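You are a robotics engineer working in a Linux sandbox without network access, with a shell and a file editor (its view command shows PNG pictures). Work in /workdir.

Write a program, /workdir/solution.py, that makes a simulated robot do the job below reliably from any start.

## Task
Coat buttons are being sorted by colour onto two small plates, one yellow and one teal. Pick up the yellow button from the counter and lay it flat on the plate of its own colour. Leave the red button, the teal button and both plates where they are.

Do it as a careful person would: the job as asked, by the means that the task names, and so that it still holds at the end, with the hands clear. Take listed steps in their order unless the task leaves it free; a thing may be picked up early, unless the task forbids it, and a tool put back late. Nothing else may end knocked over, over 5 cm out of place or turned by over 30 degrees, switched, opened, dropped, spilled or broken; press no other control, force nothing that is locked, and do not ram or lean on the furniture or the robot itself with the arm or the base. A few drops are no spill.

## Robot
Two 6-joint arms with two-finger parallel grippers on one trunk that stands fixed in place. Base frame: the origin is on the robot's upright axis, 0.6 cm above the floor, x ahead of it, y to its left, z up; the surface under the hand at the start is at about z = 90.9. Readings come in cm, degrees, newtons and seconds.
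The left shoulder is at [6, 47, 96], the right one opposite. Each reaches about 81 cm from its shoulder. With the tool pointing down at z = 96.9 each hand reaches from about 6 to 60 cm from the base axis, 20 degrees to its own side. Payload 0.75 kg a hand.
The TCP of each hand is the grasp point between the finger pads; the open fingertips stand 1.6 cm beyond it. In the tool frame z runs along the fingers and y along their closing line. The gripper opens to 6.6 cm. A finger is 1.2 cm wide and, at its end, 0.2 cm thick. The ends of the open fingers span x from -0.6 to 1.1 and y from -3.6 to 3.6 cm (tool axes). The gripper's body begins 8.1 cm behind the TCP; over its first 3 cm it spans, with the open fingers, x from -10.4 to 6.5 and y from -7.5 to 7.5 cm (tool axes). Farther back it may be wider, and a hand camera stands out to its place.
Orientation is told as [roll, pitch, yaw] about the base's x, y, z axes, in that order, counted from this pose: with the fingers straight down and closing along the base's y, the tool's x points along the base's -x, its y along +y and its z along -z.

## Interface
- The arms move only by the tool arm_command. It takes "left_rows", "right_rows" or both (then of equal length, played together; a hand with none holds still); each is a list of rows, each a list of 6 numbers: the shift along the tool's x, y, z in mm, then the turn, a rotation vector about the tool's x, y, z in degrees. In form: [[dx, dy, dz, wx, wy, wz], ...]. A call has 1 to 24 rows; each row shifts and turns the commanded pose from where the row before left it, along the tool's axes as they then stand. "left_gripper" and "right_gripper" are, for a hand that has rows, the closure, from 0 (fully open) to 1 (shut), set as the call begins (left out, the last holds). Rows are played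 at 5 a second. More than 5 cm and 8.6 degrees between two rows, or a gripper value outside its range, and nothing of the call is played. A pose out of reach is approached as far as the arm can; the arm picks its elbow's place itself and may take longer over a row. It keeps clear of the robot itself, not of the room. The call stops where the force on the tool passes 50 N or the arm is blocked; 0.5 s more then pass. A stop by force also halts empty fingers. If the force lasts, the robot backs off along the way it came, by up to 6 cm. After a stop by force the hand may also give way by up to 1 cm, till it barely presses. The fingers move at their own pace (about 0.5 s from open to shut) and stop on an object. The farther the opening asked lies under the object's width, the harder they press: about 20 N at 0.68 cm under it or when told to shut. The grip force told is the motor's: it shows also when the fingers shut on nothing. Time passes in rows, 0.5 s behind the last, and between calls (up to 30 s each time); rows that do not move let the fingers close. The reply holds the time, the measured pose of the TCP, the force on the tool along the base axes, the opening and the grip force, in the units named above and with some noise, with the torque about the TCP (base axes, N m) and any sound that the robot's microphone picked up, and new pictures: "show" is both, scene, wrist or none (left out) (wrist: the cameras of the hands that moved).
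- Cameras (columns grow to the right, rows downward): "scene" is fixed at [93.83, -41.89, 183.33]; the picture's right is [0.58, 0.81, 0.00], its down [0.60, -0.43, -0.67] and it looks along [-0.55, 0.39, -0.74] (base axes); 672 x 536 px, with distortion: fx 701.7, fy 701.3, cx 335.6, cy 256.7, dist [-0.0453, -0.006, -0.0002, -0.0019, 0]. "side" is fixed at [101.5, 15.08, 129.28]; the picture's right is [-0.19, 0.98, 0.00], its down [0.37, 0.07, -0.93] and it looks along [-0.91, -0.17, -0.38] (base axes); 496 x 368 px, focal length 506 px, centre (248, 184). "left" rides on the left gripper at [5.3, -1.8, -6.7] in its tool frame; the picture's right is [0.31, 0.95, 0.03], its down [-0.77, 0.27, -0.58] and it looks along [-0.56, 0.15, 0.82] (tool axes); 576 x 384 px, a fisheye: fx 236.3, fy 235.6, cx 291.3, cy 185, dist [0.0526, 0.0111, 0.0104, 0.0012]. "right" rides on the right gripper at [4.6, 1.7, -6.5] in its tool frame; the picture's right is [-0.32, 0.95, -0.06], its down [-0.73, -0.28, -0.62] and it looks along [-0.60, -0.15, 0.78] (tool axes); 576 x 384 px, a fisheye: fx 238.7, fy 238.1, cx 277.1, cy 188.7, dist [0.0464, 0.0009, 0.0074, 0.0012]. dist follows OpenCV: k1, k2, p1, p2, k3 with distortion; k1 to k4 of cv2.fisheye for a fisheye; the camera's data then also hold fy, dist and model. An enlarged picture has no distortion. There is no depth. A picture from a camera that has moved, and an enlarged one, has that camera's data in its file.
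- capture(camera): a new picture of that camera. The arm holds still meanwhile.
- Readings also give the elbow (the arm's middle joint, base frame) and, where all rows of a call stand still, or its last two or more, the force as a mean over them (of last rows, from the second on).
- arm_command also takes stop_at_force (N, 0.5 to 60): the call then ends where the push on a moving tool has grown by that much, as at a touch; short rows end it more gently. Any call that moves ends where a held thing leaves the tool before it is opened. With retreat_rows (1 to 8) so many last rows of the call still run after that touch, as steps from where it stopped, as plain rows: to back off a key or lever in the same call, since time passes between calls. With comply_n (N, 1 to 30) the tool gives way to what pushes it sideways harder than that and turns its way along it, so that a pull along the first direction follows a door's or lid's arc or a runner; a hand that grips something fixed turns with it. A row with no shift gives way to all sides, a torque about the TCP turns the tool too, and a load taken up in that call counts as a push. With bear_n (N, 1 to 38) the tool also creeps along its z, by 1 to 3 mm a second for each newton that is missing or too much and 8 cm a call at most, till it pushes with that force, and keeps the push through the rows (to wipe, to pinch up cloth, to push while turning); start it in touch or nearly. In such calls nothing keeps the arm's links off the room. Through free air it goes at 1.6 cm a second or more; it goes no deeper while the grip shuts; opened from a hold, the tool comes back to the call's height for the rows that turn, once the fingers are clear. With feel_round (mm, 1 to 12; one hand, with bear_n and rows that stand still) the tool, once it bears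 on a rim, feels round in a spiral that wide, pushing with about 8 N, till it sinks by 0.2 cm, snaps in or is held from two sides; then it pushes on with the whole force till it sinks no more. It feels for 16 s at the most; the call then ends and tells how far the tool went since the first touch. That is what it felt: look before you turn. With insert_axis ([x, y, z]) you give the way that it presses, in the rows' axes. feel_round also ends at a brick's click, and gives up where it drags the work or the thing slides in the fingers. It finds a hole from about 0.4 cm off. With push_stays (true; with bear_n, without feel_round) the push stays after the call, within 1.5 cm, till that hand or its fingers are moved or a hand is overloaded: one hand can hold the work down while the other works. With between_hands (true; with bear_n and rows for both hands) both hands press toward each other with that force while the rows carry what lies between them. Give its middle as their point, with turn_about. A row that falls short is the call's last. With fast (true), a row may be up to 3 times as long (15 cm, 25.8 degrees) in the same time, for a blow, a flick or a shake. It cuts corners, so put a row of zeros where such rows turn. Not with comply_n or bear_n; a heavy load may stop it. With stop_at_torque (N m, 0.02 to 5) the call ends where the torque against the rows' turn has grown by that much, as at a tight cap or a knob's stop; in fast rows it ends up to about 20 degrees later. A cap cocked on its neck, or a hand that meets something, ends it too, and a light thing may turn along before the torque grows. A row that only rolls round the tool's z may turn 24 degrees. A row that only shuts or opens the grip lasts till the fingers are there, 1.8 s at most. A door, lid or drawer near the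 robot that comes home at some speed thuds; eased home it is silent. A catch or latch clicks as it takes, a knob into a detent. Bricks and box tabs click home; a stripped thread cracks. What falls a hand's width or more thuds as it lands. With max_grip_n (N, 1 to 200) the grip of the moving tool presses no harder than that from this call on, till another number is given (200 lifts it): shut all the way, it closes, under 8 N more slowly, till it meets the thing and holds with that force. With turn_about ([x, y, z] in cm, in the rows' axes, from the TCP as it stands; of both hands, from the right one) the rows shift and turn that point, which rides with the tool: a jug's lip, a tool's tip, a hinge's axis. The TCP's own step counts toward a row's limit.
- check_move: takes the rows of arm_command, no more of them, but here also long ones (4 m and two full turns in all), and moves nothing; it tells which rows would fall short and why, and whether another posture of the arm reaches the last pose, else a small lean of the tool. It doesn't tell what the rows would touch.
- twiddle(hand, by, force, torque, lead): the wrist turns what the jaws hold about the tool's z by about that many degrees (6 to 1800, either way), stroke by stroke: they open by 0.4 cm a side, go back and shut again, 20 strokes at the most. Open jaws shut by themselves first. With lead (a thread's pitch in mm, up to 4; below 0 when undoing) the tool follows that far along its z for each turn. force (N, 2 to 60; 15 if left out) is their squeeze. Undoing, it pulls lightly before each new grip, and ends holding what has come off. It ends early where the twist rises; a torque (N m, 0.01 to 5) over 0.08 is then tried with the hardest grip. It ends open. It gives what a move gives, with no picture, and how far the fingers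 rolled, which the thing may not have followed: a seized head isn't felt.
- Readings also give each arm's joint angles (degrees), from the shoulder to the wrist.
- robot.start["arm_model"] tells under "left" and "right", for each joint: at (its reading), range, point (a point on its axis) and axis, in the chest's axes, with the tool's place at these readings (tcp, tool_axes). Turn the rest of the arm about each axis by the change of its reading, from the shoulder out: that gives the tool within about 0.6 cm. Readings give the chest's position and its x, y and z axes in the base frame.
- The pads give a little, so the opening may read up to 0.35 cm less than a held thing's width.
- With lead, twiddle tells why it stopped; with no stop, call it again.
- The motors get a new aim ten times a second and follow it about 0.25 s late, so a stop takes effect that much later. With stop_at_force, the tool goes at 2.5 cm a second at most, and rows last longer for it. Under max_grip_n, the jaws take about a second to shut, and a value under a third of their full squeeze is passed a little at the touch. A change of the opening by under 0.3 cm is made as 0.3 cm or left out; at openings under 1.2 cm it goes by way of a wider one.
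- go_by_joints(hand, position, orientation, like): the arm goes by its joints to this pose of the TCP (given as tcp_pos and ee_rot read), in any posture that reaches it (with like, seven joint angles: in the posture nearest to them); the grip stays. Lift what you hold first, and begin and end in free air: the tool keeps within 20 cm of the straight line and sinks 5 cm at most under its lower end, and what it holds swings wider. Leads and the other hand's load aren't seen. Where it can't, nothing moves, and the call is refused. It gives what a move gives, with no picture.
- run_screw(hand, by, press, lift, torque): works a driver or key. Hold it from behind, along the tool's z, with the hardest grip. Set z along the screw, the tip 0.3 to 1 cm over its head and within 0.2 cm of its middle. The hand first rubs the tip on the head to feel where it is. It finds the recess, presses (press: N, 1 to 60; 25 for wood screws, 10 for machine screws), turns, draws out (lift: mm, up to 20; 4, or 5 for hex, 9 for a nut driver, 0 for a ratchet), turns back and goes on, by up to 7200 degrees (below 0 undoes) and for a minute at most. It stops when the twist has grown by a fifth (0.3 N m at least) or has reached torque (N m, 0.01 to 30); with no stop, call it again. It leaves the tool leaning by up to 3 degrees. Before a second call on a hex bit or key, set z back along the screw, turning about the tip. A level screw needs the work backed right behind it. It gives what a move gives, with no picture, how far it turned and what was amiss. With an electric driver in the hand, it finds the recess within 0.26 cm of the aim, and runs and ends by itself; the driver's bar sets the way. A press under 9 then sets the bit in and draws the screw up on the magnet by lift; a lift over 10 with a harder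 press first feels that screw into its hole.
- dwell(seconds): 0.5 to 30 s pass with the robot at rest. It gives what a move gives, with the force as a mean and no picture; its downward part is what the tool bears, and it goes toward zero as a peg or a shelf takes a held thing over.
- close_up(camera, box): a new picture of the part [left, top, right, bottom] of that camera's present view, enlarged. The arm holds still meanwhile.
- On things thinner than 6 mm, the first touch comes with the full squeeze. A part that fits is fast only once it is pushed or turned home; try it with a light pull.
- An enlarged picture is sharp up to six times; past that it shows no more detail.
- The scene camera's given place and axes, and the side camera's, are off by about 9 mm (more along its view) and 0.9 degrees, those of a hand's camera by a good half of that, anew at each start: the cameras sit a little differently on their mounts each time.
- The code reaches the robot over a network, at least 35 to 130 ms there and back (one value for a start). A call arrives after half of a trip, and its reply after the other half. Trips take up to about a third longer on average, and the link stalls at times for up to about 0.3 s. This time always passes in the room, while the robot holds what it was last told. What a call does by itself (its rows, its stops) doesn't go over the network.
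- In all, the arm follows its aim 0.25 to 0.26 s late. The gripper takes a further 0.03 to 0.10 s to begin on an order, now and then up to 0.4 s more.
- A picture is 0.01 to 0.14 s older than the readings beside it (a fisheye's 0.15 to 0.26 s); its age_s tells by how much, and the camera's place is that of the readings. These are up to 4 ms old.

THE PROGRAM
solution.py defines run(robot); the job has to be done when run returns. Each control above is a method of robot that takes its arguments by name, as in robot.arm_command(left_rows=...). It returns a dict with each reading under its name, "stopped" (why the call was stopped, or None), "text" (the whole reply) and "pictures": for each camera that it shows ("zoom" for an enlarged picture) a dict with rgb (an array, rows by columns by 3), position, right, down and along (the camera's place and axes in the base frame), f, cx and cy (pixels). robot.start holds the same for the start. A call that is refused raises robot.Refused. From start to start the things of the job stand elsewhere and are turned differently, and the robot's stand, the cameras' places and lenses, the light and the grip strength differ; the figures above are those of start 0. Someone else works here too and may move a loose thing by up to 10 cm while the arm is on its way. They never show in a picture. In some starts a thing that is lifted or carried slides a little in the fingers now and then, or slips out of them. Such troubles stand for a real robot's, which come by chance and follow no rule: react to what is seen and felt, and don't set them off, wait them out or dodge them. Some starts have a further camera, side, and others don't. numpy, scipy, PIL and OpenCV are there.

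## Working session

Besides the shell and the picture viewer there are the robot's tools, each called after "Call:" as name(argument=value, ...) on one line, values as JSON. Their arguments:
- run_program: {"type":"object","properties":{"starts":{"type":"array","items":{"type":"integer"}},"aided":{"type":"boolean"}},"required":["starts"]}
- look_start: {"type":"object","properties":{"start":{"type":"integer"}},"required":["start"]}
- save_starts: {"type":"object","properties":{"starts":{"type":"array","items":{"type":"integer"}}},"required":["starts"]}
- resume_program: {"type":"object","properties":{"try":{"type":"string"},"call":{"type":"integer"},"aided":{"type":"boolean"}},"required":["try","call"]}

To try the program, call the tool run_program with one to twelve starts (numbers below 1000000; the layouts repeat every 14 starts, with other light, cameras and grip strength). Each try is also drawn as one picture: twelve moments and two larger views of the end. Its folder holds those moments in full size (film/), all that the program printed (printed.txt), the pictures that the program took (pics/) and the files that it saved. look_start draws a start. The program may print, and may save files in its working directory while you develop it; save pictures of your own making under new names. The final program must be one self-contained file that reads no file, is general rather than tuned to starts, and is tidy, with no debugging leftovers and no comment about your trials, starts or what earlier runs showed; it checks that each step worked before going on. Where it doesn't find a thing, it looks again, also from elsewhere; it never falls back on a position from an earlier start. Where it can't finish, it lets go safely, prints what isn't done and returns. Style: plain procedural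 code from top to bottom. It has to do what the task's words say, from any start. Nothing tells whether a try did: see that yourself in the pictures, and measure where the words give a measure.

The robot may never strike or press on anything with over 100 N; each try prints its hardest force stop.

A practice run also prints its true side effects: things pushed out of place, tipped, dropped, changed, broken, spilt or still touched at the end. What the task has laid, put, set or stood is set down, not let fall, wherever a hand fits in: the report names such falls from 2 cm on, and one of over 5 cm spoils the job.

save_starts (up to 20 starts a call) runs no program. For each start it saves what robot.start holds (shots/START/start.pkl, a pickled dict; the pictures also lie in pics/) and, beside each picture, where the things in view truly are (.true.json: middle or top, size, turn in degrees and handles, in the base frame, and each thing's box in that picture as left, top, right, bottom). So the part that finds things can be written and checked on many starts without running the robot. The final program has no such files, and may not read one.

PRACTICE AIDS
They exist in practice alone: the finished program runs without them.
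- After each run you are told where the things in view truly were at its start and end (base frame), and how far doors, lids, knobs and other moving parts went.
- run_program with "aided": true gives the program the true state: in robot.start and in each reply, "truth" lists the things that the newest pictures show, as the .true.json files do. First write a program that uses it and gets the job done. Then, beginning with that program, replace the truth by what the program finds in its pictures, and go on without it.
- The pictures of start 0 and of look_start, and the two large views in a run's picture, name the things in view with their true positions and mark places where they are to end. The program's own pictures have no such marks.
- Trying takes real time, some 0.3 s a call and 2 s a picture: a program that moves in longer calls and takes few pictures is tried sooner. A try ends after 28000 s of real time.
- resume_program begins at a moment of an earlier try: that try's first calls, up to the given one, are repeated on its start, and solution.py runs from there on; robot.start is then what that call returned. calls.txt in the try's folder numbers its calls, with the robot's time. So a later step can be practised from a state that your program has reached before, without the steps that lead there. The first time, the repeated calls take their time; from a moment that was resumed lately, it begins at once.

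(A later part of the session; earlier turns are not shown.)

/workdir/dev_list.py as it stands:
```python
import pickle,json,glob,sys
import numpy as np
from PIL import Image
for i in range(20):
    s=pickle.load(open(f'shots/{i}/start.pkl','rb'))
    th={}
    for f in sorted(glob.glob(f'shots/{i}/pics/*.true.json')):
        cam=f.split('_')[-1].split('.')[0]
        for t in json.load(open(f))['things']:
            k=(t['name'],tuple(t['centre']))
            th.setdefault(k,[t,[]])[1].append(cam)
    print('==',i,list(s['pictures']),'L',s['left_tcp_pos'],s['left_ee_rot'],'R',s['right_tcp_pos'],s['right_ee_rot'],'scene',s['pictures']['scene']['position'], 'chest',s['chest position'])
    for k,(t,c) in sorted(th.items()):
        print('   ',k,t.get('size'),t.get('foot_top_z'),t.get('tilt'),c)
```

View /workdir/pics/m_scene0.png

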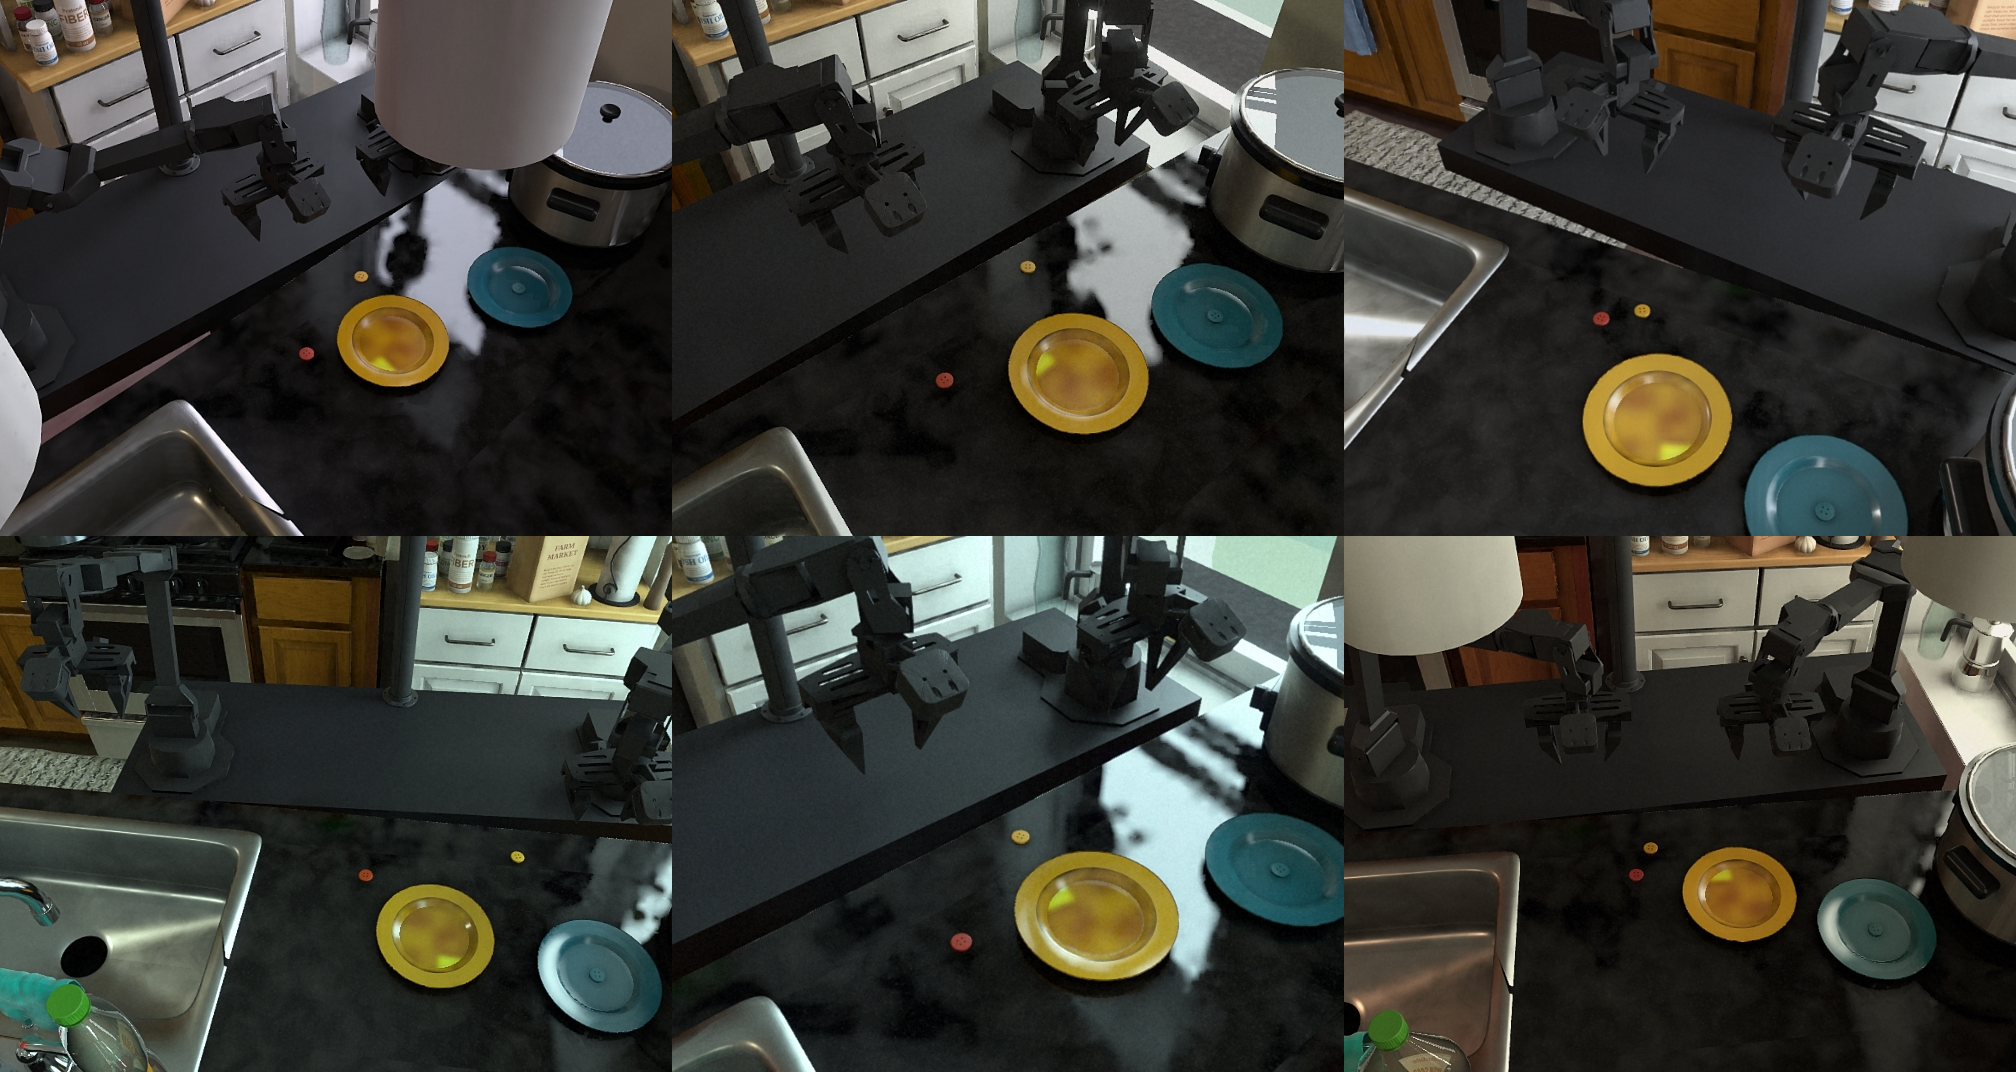

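View /workdir/pics/m_scene1.png

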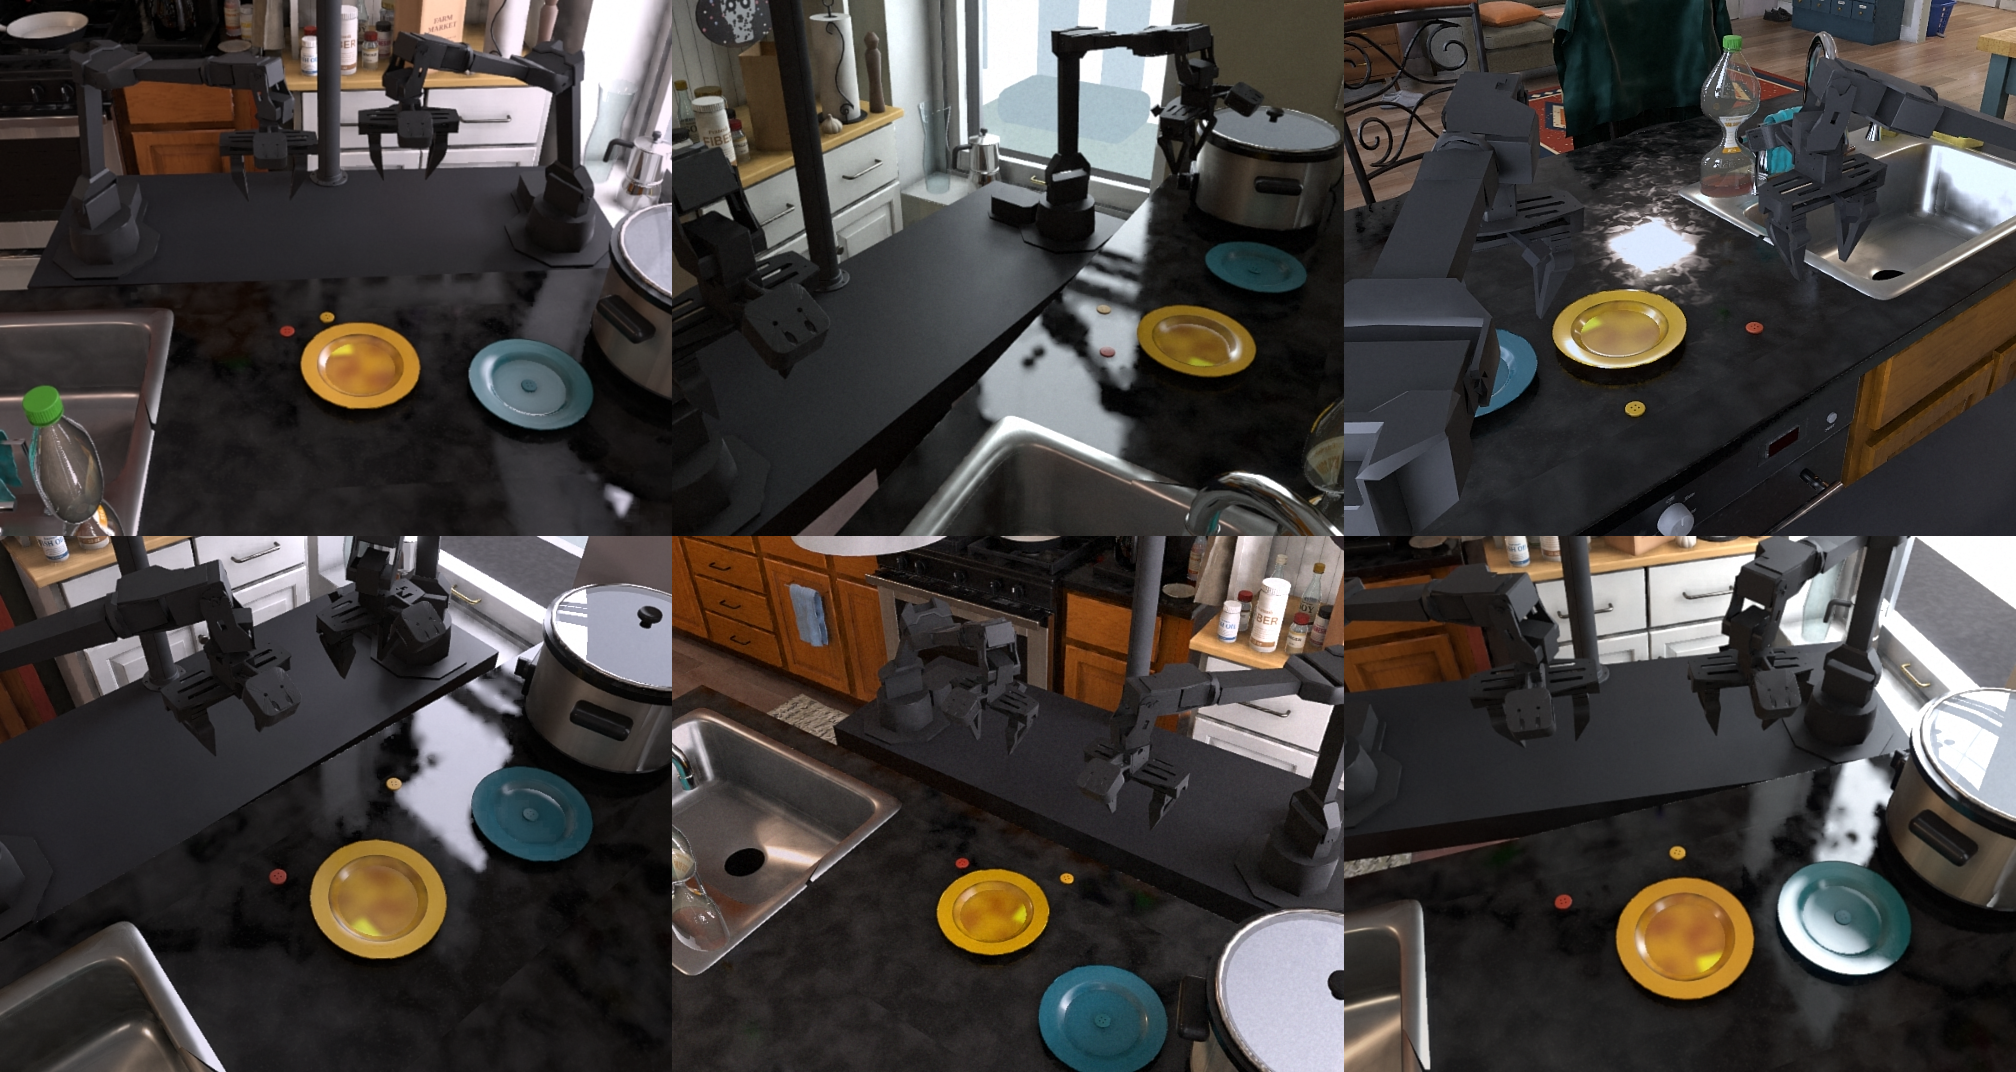

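View /workdir/pics/m_scene2.png

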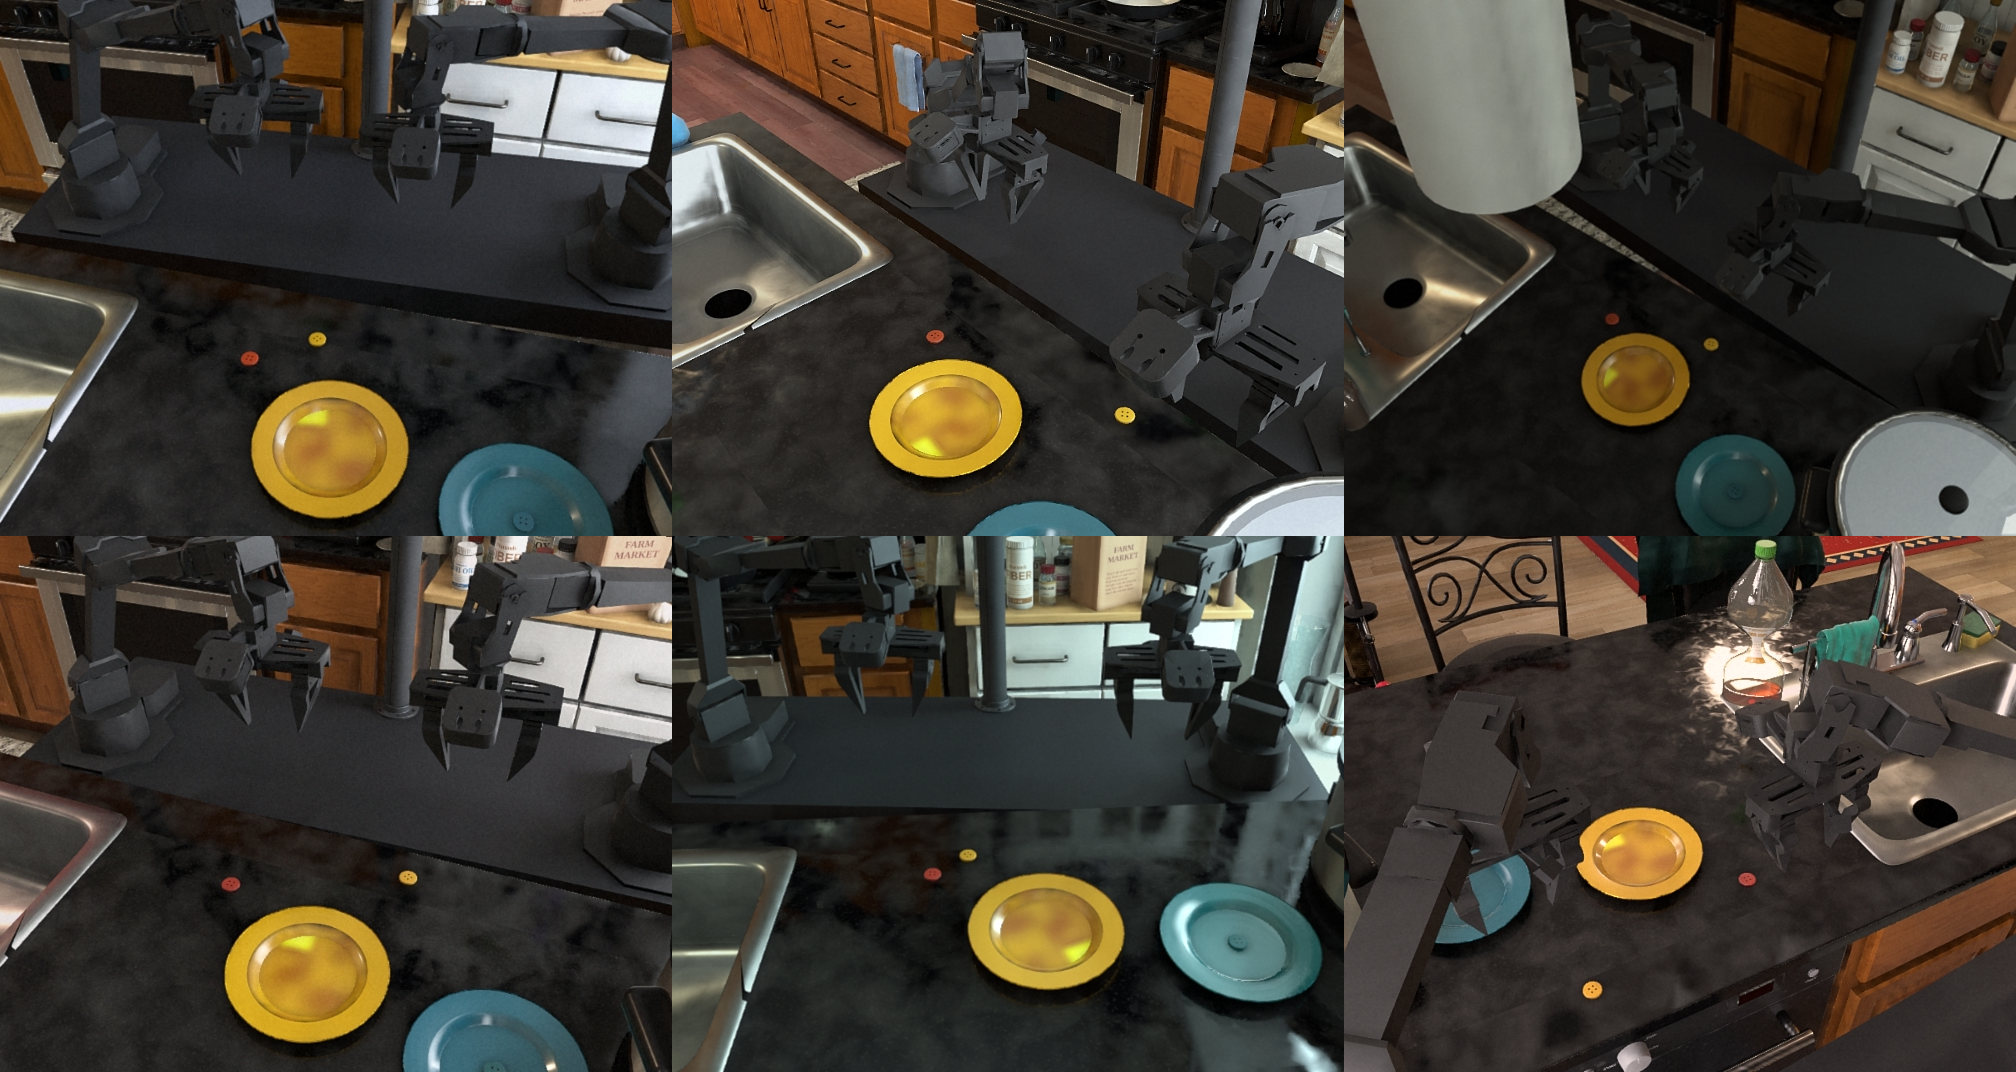

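```bash
cd /workdir; python3 -c "
import pickle,numpy as np
from PIL import Image
from scipy.spatial.transform import Rotation as Ro
W=Image.new('RGB',(576*3,384*3))
for j,i in enumerate(range(1,10)):
    s=pickle.load(open(f'shots/{i}/start.pkl','rb'))
    W.paste(Image.fromarray(s['pictures']['left']['rgb']),(576*(j%3),384*(j//3)))
W.save(f'pics/m_left.png')
R0=np.diag([-1,1,-1.])
np.set_printoptions(precision=2,suppress=True)
for i in range(20):
    s=pickle.load(open(f'shots/{i}/start.pkl','rb'))
    for h in ('left','right'):
        R=Ro.from_euler('xyz',s[h+'_ee_rot'],degrees=True).as_matrix()@R0
        p=s['pictures'][h]
        print(i,h,R.T@(p['position']-s[h+'_tcp_pos']),R.T@p['right'],R.T@p['along'],p['f'],p['rgb'].shape,p.get('model'))
"
```

```text
0 left [ 5.47 -1.81 -6.69] [0.31 0.95 0.03] [-0.56  0.15  0.82] 236.3 (384, 576, 3) fisheye
0 right [ 4.62  1.66 -6.46] [-0.32  0.95 -0.06] [-0.6  -0.15  0.78] 238.7 (384, 576, 3) fisheye
1 left [ 5.1  -1.23 -6.38] [ 0.21  0.97 -0.09] [-0.58  0.2   0.79] 236.4 (384, 576, 3) fisheye
1 right [ 5.45  0.75 -6.28] [-0.29  0.96 -0.02] [-0.55 -0.16  0.82] 237.1 (384, 576, 3) fisheye
2 left [ 5.04 -0.75 -6.39] [ 0.3   0.95 -0.02] [-0.52  0.18  0.84] 238.4 (384, 576, 3) fisheye
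2 right [ 5.28  2.03 -6.82] [-0.17  0.98  0.05] [-0.59 -0.14  0.79] 248.9 (384, 576, 3) fisheye
3 left [ 5.05 -1.29 -6.26] [ 0.21  0.97 -0.07] [-0.59  0.18  0.79] 249.4 (384, 576, 3) fisheye
3 right [ 5.44  1.85 -6.39] [-0.25  0.97  0.06] [-0.51 -0.18  0.84] 256.1 (384, 576, 3) fisheye
4 left [ 4.96 -0.9  -6.67] [0.17 0.98 0.02] [-0.57  0.08  0.81] 245.6 (384, 576, 3) fisheye
4 right [ 5.24  0.58 -6.36] [-0.29  0.96  0.05] [-0.6  -0.22  0.77] 250.5 (384, 576, 3) fisheye
5 left [ 4.89 -1.71 -6.55] [0.27 0.96 0.02] [-0.52  0.13  0.84] 262.7 (384, 576, 3) fisheye
5 right [ 4.82  1.74 -6.79] [-0.16  0.99  0.01] [-0.63 -0.11  0.77] 237.2 (384, 576, 3) fisheye
6 left [ 5.4  -1.96 -6.7 ] [0.34 0.94 0.01] [-0.62  0.22  0.75] 253.6 (384, 576, 3) fisheye
6 right [ 5.42  1.88 -6.71] [-0.26  0.96  0.06] [-0.51 -0.19  0.84] 255.3 (384, 576, 3) fisheye
7 left [ 5.39 -1.85 -6.67] [0.23 0.97 0.05] [-0.62  0.11  0.78] 241.3 (384, 576, 3) fisheye
7 right [ 4.82  1.8  -6.58] [-0.19  0.98 -0.02] [-0.52 -0.08  0.85] 264.7 (384, 576, 3) fisheye
8 left [ 5.05 -0.83 -6.68] [0.2  0.98 0.01] [-0.54  0.1   0.84] 240.6 (384, 576, 3) fisheye
8 right [ 4.72  1.38 -6.61] [-0.32  0.95 -0.03] [-0.62 -0.18  0.77] 264.6 (384, 576, 3) fisheye
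9 left [ 4.91 -1.5  -6.73] [ 0.24  0.97 -0.05] [-0.57  0.18  0.8 ] 243.7 (384, 576, 3) fisheye
9 right [ 5.27  0.71 -6.61] [-0.36  0.93 -0.01] [-0.5  -0.19  0.85] 243.5 (384, 576, 3) fisheye
10 left [ 5.52 -0.81 -6.83] [ 0.24  0.97 -0.05] [-0.58  0.19  0.8 ] 248.5 (384, 576, 3) fisheye
10 right [ 5.05  1.14 -6.49] [-0.18  0.98  0.03] [-0.53 -0.12  0.84] 245.4 (384, 576, 3) fisheye
11 left [ 5.38 -1.6  -6.88] [ 0.18  0.98 -0.07] [-0.58  0.17  0.8 ] 261.6 (384, 576, 3) fisheye
11 right [ 5.38  0.79 -6.85] [-0.2   0.98  0.04] [-0.52 -0.14  0.84] 231.3 (384, 576, 3) fisheye
12 left [ 5.52 -1.37 -6.74] [ 0.18  0.98 -0.04] [-0.54  0.13  0.83] 249.8 (384, 576, 3) fisheye
12 right [ 5.03  1.07 -6.67] [-0.22  0.98  0.02] [-0.64 -0.16  0.75] 251.9 (384, 576, 3) fisheye
13 left [ 5.05 -1.41 -6.52] [ 0.21  0.97 -0.09] [-0.59  0.2   0.79] 233.3 (384, 576, 3) fisheye
13 right [ 5.41  1.38 -6.36] [-0.32  0.95  0.03] [-0.59 -0.22  0.78] 258.3 (384, 576, 3) fisheye
14 left [ 4.39 -1.46 -6.26] [0.2  0.98 0.  ] [-0.57  0.11  0.82] 254.7 (384, 576, 3) fisheye
14 right [ 5.08  1.   -6.77] [-0.23  0.97  0.01] [-0.51 -0.13  0.85] 237.3 (384, 576, 3) fisheye
15 left [ 4.83 -1.79 -6.32] [ 0.28  0.96 -0.06] [-0.53  0.2   0.82] 253.6 (384, 576, 3) fisheye
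15 right [ 4.67  1.54 -6.4 ] [-0.35  0.94 -0.04] [-0.6  -0.19  0.77] 230.2 (384, 576, 3) fisheye
16 left [ 5.38 -0.73 -6.3 ] [0.33 0.94 0.04] [-0.58  0.17  0.79] 245.8 (384, 576, 3) fisheye
16 right [ 5.35  1.5  -6.49] [-0.25  0.97 -0.05] [-0.56 -0.1   0.82] 242.8 (384, 576, 3) fisheye
17 left [ 5.25 -1.86 -6.54] [0.23 0.97 0.02] [-0.55  0.12  0.83] 262.9 (384, 576, 3) fisheye
17 right [ 5.46  1.23 -6.48] [-0.28  0.96  0.05] [-0.54 -0.2   0.82] 256.0 (384, 576, 3) fisheye
18 left [ 5.1  -0.68 -6.33] [ 0.18  0.98 -0.04] [-0.53  0.13  0.84] 248.7 (384, 576, 3) fisheye
18 right [ 5.79  1.51 -6.86] [-0.26  0.96 -0.08] [-0.57 -0.09  0.82] 266.5 (384, 576, 3) fisheye
19 left [ 5.08 -1.83 -6.75] [ 0.28  0.96 -0.02] [-0.51  0.17  0.85] 247.7 (384, 576, 3) fisheye
19 right [ 5.02  1.03 -6.82] [-0.33  0.94 -0.05] [-0.55 -0.15  0.82] 253.0 (384, 576, 3) fisheye
```

View /workdir/pics/m_left.png

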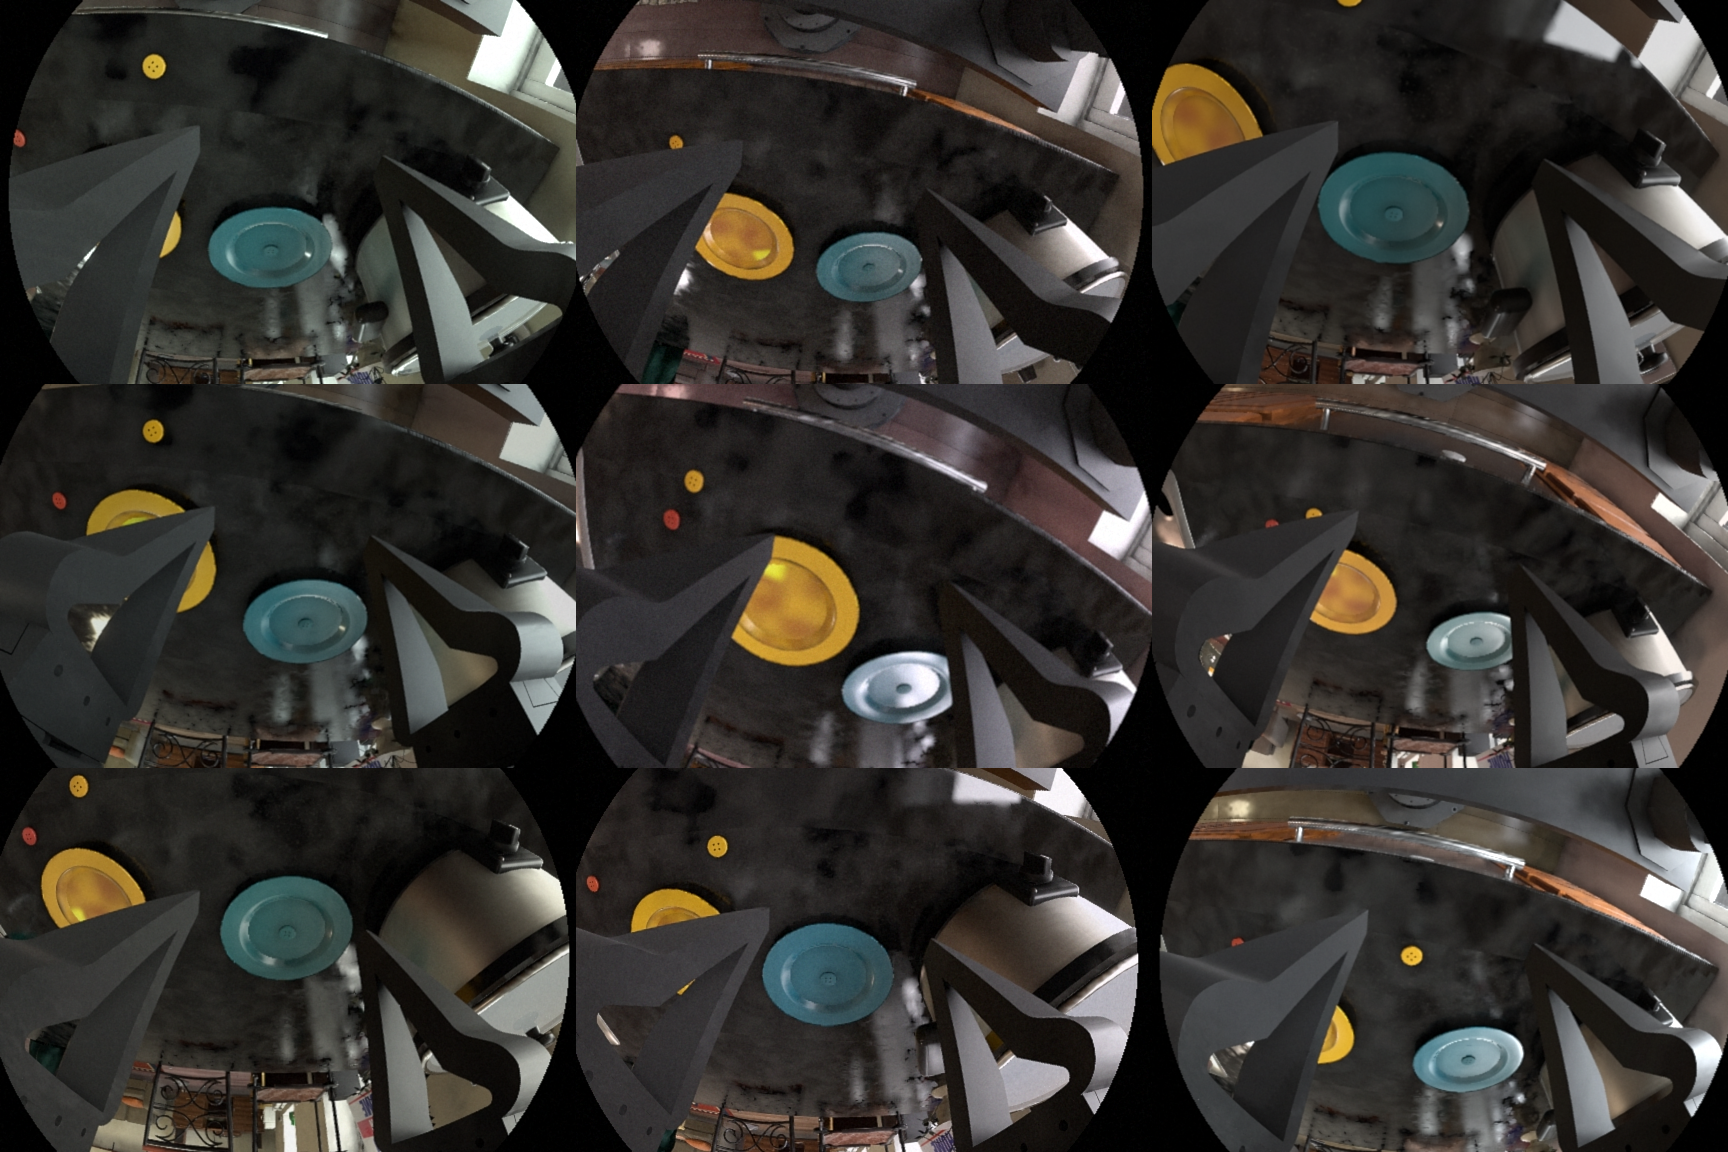

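```bash
cd /workdir; mkdir -p dev; mv dev_list.py dev/; cat > dev/geo.py <<'E'
import numpy as np, cv2, json, pickle
from scipy.spatial.transform import Rotation as Ro
from scipy.optimize import least_squares
np.set_printoptions(precision=2,suppress=True,linewidth=170)
R0=np.diag([-1,1,-1.])
def toolR(s,h): return Ro.from_euler('xyz',s[h+'_ee_rot'],degrees=True).as_matrix()@R0
def KD(p):
    K=np.array([[p['f'],0,p['cx']],[0,p.get('fy',p['f']),p['cy']],[0,0,1.]])
    return K,np.array(p.get('dist',np.zeros(5)),float)
def camR(p): return np.column_stack([p['right'],p['down'],p['along']])
def crays(p,uv):
    K,D=KD(p); uv=np.asarray(uv,float).reshape(-1,1,2)
    if p.get('model')=='fisheye': n=cv2.fisheye.undistortPoints(uv,K,D)
    else: n=cv2.undistortPoints(uv,K,D)
    d=np.c_[n.reshape(-1,2),np.ones(len(n))]
    return d/np.linalg.norm(d,axis=1,keepdims=True)
def cproj(p,X):
    K,D=KD(p); X=np.asarray(X,float).reshape(-1,1,3)
    if p.get('model')=='fisheye': return cv2.fisheye.projectPoints(X,np.zeros(3),np.zeros(3),K,D)[0].reshape(-1,2)
    return cv2.projectPoints(X,np.zeros(3),np.zeros(3),K,D)[0].reshape(-1,2)
def proj(p,X): return cproj(p,(np.atleast_2d(X)-p['position'])@camR(p))
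def load(i):
    s=pickle.load(open(f'/workdir/shots/{i}/start.pkl','rb'))
    t=json.load(open(f'/workdir/shots/{i}/pics/000_scene.true.json'))['things']
    return s,t
E
cat > dev/col.py <<'E'
from geo import *
import sys
for i in map(int,sys.argv[1:]):
    s,t=load(i)
    print(i,[x['name'][:6] for x in t[:5]], list(s['pictures']))
    for c,p in s['pictures'].items():
        tt=json.load(open(f'/workdir/shots/{i}/pics/000_{c}.true.json'))['things']
        hsv=cv2.cvtColor(p['rgb'],cv2.COLOR_RGB2HSV)
        o=''
        for x in tt[:4]:
            if 'box' not in x: o+=' |'+' '*28; continue
            b=np.array(x['box']); m=(b[:2]+b[2:])/2; r=(b[2:]-b[:2])/2
            yy,xx=np.mgrid[:hsv.shape[0],:hsv.shape[1]]
            k=((xx-m[0])/r[0])**2+((yy-m[1])/r[1])**2<0.4
            e=proj(p,x['centre'])[0]-m
            o+=' | %3d %3d %3d e%6.1f %6.1f '%(*(np.median(hsv[k],axis=0) if k.any() else (0,0,0)),*e)
        print('  %-5s'%c,o)
E
cd dev; python3 col.py 0 1 2 3 4 5 6 7 8 14 16 17
```

```text
0 ['coat b', 'used p', 'coat b', 'small ', 'coat b'] ['scene', 'right', 'left', 'side']
  scene  |  18 154 174 e   3.1    5.1  |  18 208 141 e   1.5    5.3  |   2 162 136 e   2.2    4.0  |  97 156  66 e   1.7    7.4 
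  right  |  21 169 250 e   4.3    1.7  |  21 168 229 e  23.5    3.6  |   4 164 204 e   2.8    2.5  | 100 104 113 e -12.2   47.4 
  left   |  22 202 194 e  -2.9    8.7  | 105  39  58 e  -5.7   17.4  |   5 176 157 e  -1.4    5.7  |  99  90 132 e   1.9   16.5 
  side   |  22 175 178 e  -1.2    4.8  |  21 182 150 e  -0.8    5.5  |   4 177 140 e  -2.3    5.5  |  92 105  88 e   7.9    9.2 
1 ['coat b', 'used p', 'coat b', 'slow c', 'small '] ['scene', 'right', 'left', 'side']
  scene  |  20 148 160 e   1.6    2.5  |  19 187 142 e   0.5    1.3  |   5 171 127 e   0.7    2.0  |  80  32  11 e   3.9    4.9 
  right  |  19 198 187 e  16.3   -4.8  |  17 149 175 e  28.1  -12.0  |   4 183 147 e   8.8  -11.3  |                            
  left   |  23 188 204 e  13.7    6.2  |  78  20  49 e  -9.6  -24.7  |   5 163 151 e  15.2   -2.6  |  60  43   7 e  -3.1   13.3 
  side   |  18 186 144 e   1.6    2.0  |  16 179 153 e   2.1    3.6  |   4 183 138 e   1.9    2.7  |                            
2 ['coat b', 'used p', 'coat b', 'dishwa', 'slow c'] ['scene', 'right', 'left', 'side']
  scene  |  21 187 172 e   5.0    3.8  |  20 174 166 e   6.2    3.8  |   3 173 140 e   4.6    4.4  |                            
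  right  |                             |  20 138 204 e -29.9   -4.0  |   3 160 193 e  -7.7   14.1  |  19  37 101 e  -9.6   18.6 
  left   |  18 201 175 e   8.5   -5.6  |  17 179 166 e   1.7   -8.2  |                             |                            
  side   |  21 181 174 e   3.4   -2.4  |  20 187 156 e   3.3   -1.4  |   4 172 129 e   2.9   -2.5  |                            
3 ['coat b', 'used p', 'small ', 'coat b', 'slow c'] ['scene', 'right', 'left', 'side']
  scene  |  27 176 178 e   2.4   -3.1  |  24 184 132 e   1.1   -2.5  |  93  99  96 e   3.1   -4.5  |  94 118 106 e   4.8   -2.0 
  right  |                             |   0   0   0 e  -2.6   12.8  |                             |                            
  left   |  21 219 189 e  -2.8   25.3  |  18 195 139 e  18.7   64.8  |  92 112  72 e  15.0    9.4  |  92 114  83 e  14.5    3.2 
  side   |  21 181 176 e  -1.5    0.9  |  17 144 129 e  -0.5    2.8  |  88  66  64 e  -6.2    2.4  |  90  94  63 e  -1.0    0.9 
4 ['coat b', 'used p', 'coat b', 'small ', 'coat b'] ['scene', 'right', 'left', 'side']
  scene  |  24 145 175 e   6.2    1.5  |  22 186 142 e   3.9   -1.2  |   3 145 142 e   6.2   -0.4  |  93 154  79 e   2.2    1.0 
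  right  |  18 192 232 e  10.4   -8.9  |  17 171 201 e  39.9   -4.8  |   3 178 184 e  12.2    0.8  |                            
  left   |  22 218 171 e   1.4    5.5  |  90  21  56 e   2.0   16.1  |   5 187 136 e   4.2    8.4  |  92  89  91 e   8.9    8.2 
  side   |  21 145 191 e   0.6   -1.8  |  19 115 166 e   1.1    1.1  |   5 128 134 e  -0.7   -1.5  |  93  69  87 e -16.0    1.7 
5 ['coat b', 'used p', 'coat b', 'small ', 'coat b'] ['scene', 'right', 'left', 'side']
  scene  |  18 207 133 e  -0.1   -2.6  |  18 207 137 e   0.8   -3.9  |   2 183 108 e   0.5   -3.2  |  78  64  71 e   2.4   -6.5 
  right  |  17 167 207 e   3.1    6.3  |  20 184 211 e -12.1   42.8  |                             |  94  64  94 e -23.7   19.2 
  left   |  20 200 186 e -10.5   -7.6  |  19 185 180 e -16.9   -4.1  |   3 178 145 e  -9.1   -6.4  | 108  36 183 e   5.1  -12.5 
  side   |  20 208 184 e  -0.9   -4.2  |  20 215 176 e   0.3   -7.5  |   4 196 147 e  -0.1   -4.5  |  94 141 104 e  17.0   57.9 
6 ['coat b', 'used p', 'coat b', 'dishwa', 'small '] ['scene', 'right', 'left', 'side']
  scene  |  19 197 173 e -15.8   -3.7  |  16 183 178 e -17.3   -4.4  |   3 187 145 e -16.1   -3.9  |                            
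  right  |                             |  20 202 231 e  38.4   -6.1  |   6 186 186 e   3.6    5.3  |  20  18 100 e  -7.7    0.6 
  left   |  19 188 188 e  -0.0    5.3  |  16 165 179 e -15.7    4.0  |   3 164 137 e  -0.7    4.0  |  10   7 132 e  -1.1    9.7 
  side   |  19  57 148 e   2.4    3.0  |  18 197 107 e  -0.4    4.1  | 178  51 125 e   2.0    2.7  |                            
7 ['coat b', 'used p', 'small ', 'coat b', 'slow c'] ['scene', 'right', 'left', 'side']
  scene  |  19  70 165 e   7.5    5.1  |  19 194 117 e   6.6    5.8  |  94 137  56 e   6.3    5.9  |  93 154  56 e   7.5    4.4 
  right  |   0   0   1 e  12.0   13.5  |  19 182 172 e   5.5   19.9  |                             |                            
  left   |  20 190 174 e  32.5   16.2  |  19 180 161 e  20.0   36.5  |  87  91  81 e  13.3   28.8  |  87 105  84 e  13.3   23.4 
  side   |  17 188 164 e   1.9   -2.2  |  16 168 141 e   2.9   -0.4  |  89  84  72 e  -8.7   -0.4  |  89 125  61 e   3.5   -2.0 
8 ['coat b', 'used p', 'coat b', 'slow c', 'small '] ['scene', 'right', 'left', 'side']
  scene  |  22 175 170 e  -1.9   -5.9  |  20 135 164 e  -0.2   -6.3  |   6 165 148 e   1.9   -6.2  |                            
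  right  |  18 185 253 e -13.5   12.8  | 150  25  92 e  -1.6   -9.9  |   2 173 221 e  -8.2    8.7  |                            
  left   |  21 203 195 e  14.3   11.2  | 135  15  62 e  16.5   15.8  |   6 177 166 e  14.9   -1.2  |  15  73   9 e   8.7   30.5 
  side   |  17 158 150 e  -2.2    0.3  |  16 174 126 e  -2.3    1.2  |   4 178 110 e  -3.6    0.0  |  11 108  14 e   4.9    1.7 
14 ['coat b', 'used p', 'coat b', 'small ', 'coat b'] ['scene', 'right', 'left', 'side']
  scene  |  21 208 124 e   7.2   -3.2  |  18 208 116 e   7.3   -4.0  |   7 200  92 e   6.8   -4.1  |  89 113  53 e   6.2   -3.5 
  right  |  22 203 195 e   4.6    4.4  |  19 181 186 e  23.1   -0.5  |   5 182 154 e   3.8    0.5  |  88 131 101 e -10.3   34.4 
  left   |  23 204 163 e   7.3   10.5  | 105  43  56 e  -0.4   13.8  |   7 189 126 e   8.4    2.3  |  98  85 116 e   0.3   14.9 
  side   |  22 201 178 e  -3.1    2.2  |  19 229 160 e  -3.0    2.7  |   7 208 147 e  -3.8    1.7  |  95  97  96 e   8.0   17.9 
16 ['coat b', 'used p', 'coat b', 'small ', 'coat b'] ['scene', 'right', 'left', 'side']
  scene  |  23 183 179 e -13.3   -8.8  |  20 174 177 e -15.8   -9.0  |   3 169 151 e -14.3   -8.7  |  90  86 133 e -17.4   -7.1 
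  right  |                             |                             |   1 147 146 e  -5.2    8.0  |  98  97  95 e -25.8   32.6 
  left   |  24 177 160 e  -0.2   -5.1  |  23 153 153 e -23.5  -13.1  |   4 155 126 e  -0.4   -3.8  |  89 119  92 e  13.1    1.9 
  side   |  20 191 139 e  -6.4   -0.3  |  19  78 219 e  -4.6    2.3  |   4 168 107 e  -6.1   -0.3  |  96  94  82 e -69.5   16.7 
17 ['coat b', 'used p', 'coat b', 'slow c', 'dishwa'] ['scene', 'right', 'left', 'side']
  scene  |  18 185 242 e  13.1  -14.9  |  17 179 210 e  10.9  -13.4  |   2 161 175 e  12.4  -14.5  |                            
  right  |  21 181 197 e   6.1  -15.0  |  22 206 169 e  36.6   -6.2  |   4 175 150 e  10.6   -3.1  |                            
  left   |  20 197 195 e   3.3   13.5  |  19 164 178 e  13.7   33.1  |   2 167 132 e  13.5   25.9  |  30  56   6 e  11.6   -8.8 
  side   |  21 179 140 e  -4.2   -5.9  |  21 201 126 e  -4.7   -9.1  |   4 196 107 e  -4.7   -8.5  |                            
```

Call:
save_starts(starts=[20,21,22,23,24,25,26,27,28,29,30,31,32,33,34,35,36,37,38,39])

```text
shots/20: start.pkl, pics/000_scene.true.json, pics/000_right.true.json, pics/000_left.true.json, pics/000_side.true.json
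shots/21: start.pkl, pics/000_scene.true.json, pics/000_right.true.json, pics/000_left.true.json, pics/000_side.true.json
shots/22: start.pkl, pics/000_scene.true.json, pics/000_right.true.json, pics/000_left.true.json, pics/000_side.true.json
shots/23: start.pkl, pics/000_scene.true.json, pics/000_right.true.json, pics/000_left.true.json, pics/000_side.true.json
shots/24: start.pkl, pics/000_scene.true.json, pics/000_right.true.json, pics/000_left.true.json, pics/000_side.true.json
shots/25: start.pkl, pics/000_scene.true.json, pics/000_right.true.json, pics/000_left.true.json, pics/000_side.true.json
shots/26: start.pkl, pics/000_scene.true.json, pics/000_right.true.json, pics/000_left.true.json, pics/000_side.true.json
shots/27: start.pkl, pics/000_scene.true.json, pics/000_right.true.json, pics/000_left.true.json, pics/000_side.true.json
shots/28: start.pkl, pics/000_scene.true.json, pics/000_right.true.json, pics/000_left.true.json, pics/000_side.true.json
shots/29: start.pkl, pics/000_scene.true.json, pics/000_right.true.json, pics/000_left.true.json, pics/000_side.true.json
shots/30: start.pkl, pics/000_scene.true.json, pics/000_right.true.json, pics/000_left.true.json, pics/000_side.true.json
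shots/31: start.pkl, pics/000_scene.true.json, pics/000_right.true.json, pics/000_left.true.json, pics/000_side.true.json
shots/32: start.pkl, pics/000_scene.true.json, pics/000_right.true.json, pics/000_left.true.json, pics/000_side.true.json
shots/33: start.pkl, pics/000_scene.true.json, pics/000_right.true.json, pics/000_left.true.json, pics/000_side.true.json
shots/34: start.pkl, pics/000_scene.true.json, pics/000_right.true.json, pics/000_left.true.json, pics/000_side.true.json
shots/35: start.pkl, pics/000_scene.true.json, pics/000_right.true.json, pics/000_left.true.json, pics/000_side.true.json
shots/36: start.pkl, pics/000_scene.true.json, pics/000_right.true.json, pics/000_left.true.json, pics/000_side.true.json
shots/37: start.pkl, pics/000_scene.true.json, pics/000_right.true.json, pics/000_left.true.json, pics/000_side.true.json
shots/38: start.pkl, pics/000_scene.true.json, pics/000_right.true.json, pics/000_left.true.json, pics/000_side.true.json
shots/39: start.pkl, pics/000_scene.true.json, pics/000_right.true.json, pics/000_left.true.json, pics/000_side.true.json
```

```bash
cd /workdir; cat > dev/head.py <<'E'
import numpy as np, cv2, pickle
from scipy.spatial.transform import Rotation as Ro
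np.set_printoptions(precision=2,suppress=True,linewidth=170)
R0=np.diag([-1,1,-1.])
LOG=[]
S={}
def toolR(s,h): return Ro.from_euler('xyz',s[h+'_ee_rot'],degrees=True).as_matrix()@R0
def call(robot,name,tag,h,**k):
    r=getattr(robot,name)(**k); LOG.append((name,tag,k,r))
    if h+'_tcp_pos' in r:
        S.update(r)
        print(len(LOG),tag,'t',r['t'],r[h+'_tcp_pos'],r[h+'_ee_rot'],'F',r[h+'_ft_force'],'T',r[h+'_torque'],'w',r[h+'_gripper_width'],r[h+'_grasp_force'],r[h+'_joint angles'],r['stopped'])
    return r
def pose(h,p,lean,roll=0):
    sh=np.array([6,47 if h=='left' else -47]); d=np.array(p[:2])-sh
    return Ro.from_euler('yxz',[-lean,roll,np.degrees(np.arctan2(d[1],d[0]))],degrees=True).as_matrix()@R0
def rows(p0,Ra,p1,Rb,step=2.5,turn=6):
    w=Ro.from_matrix(Ra.T@Rb).as_rotvec(degrees=True); d=np.array(p1,float)-p0
    n=int(min(22,max(1,np.ceil(np.linalg.norm(d)/step),np.ceil(np.linalg.norm(w)/turn))))
    return [[*map(float,(Ra@Ro.from_rotvec(w*i/n,degrees=True).as_matrix()).T@d/n*10),*map(float,w/n)] for i in range(n)]
def move(robot,h,p,R,tag='',step=2.5,g=None,**k):
    if g is not None: k[h+'_gripper']=g
    k[h+'_rows']=rows(np.array(S[h+'_tcp_pos']),toolR(S,h),p,R,step)
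    print('   want',np.array(p),Ro.from_matrix(R@R0).as_euler('xyz',degrees=True))
    return call(robot,'arm_command',tag,h,**k)
def still(robot,h,tag='',n=2,g=None,**k):
    if g is not None: k[h+'_gripper']=g
    k[h+'_rows']=[[0]*6]*n
    return call(robot,'arm_command',tag,h,**k)
def run(robot):
    S.update(robot.start); LOG.append(('start','start',{},robot.start))
    try: main(robot)
    finally: pickle.dump(LOG,open('log.pkl','wb'))
E
cat dev/head.py - > solution.py <<'E'
def main(robot):
    T=robot.start['truth']; print(type(T), str(T)[:600])
    T=T['things'] if isinstance(T,dict) else T
    b=np.array([t for t in T if t['name']=='coat button'][0]['centre']); pl=np.array([t for t in T if t['name']=='used plate'][0]['centre'])
    z=b[2]-0.2; h='left'
    move(robot,'right',[28,-35,113],R0,'park')
    P=np.array([*pl[:2],z+7]); d=P[:2]-[6,47]; d/=np.linalg.norm(d); P[:2]-=d*8
    R=pose(h,P,15)
    move(robot,h,P+[0,0,4],R,'over plate')
    still(robot,h,'still'); r=still(robot,h,'still'); print(r['text'])
    move(robot,h,P,R,'over plate')
    move(robot,h,P,R,'corr')
    r=move(robot,h,P,R,'corr',show='both')
    r=call(robot,'capture','cap',h,camera='left'); print(r['text'],list(r))
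    still(robot,h,'half',g=0.5,n=3,show='wrist')
    r=call(robot,'close_up','zoom',h,camera='left',box=[200,90,380,210]); print(r['text'],{k:(v if k!='rgb' else v.shape) for k,v in r['pictures']['zoom'].items()})
    still(robot,h,'shut',g=1,n=3,show='wrist')
    P=np.array([*b[:2],z+6]); R=pose(h,P,10)
    move(robot,h,P,R,'over button',g=0.45)
    move(robot,h,P,R,'corr')
    move(robot,h,P,R,'corr',show='both')
    P[2]=z+3.5
    move(robot,h,P,R,'down',show='wrist')
    for i in range(12):
        P=np.array(S[h+'_tcp_pos'])-[0,0,0.3]
        move(robot,h,P,toolR(S,h),'step')
        if S[h+'_ft_force'][2]>20: break
    call(robot,'capture','cap',h,camera='left')
    still(robot,h,'shut',g=1,n=4,show='both')
    move(robot,h,np.array(S[h+'_tcp_pos'])+[0,0,4],toolR(S,h),'lift',step=1,show='both')
E
```

```text
(no output)
```

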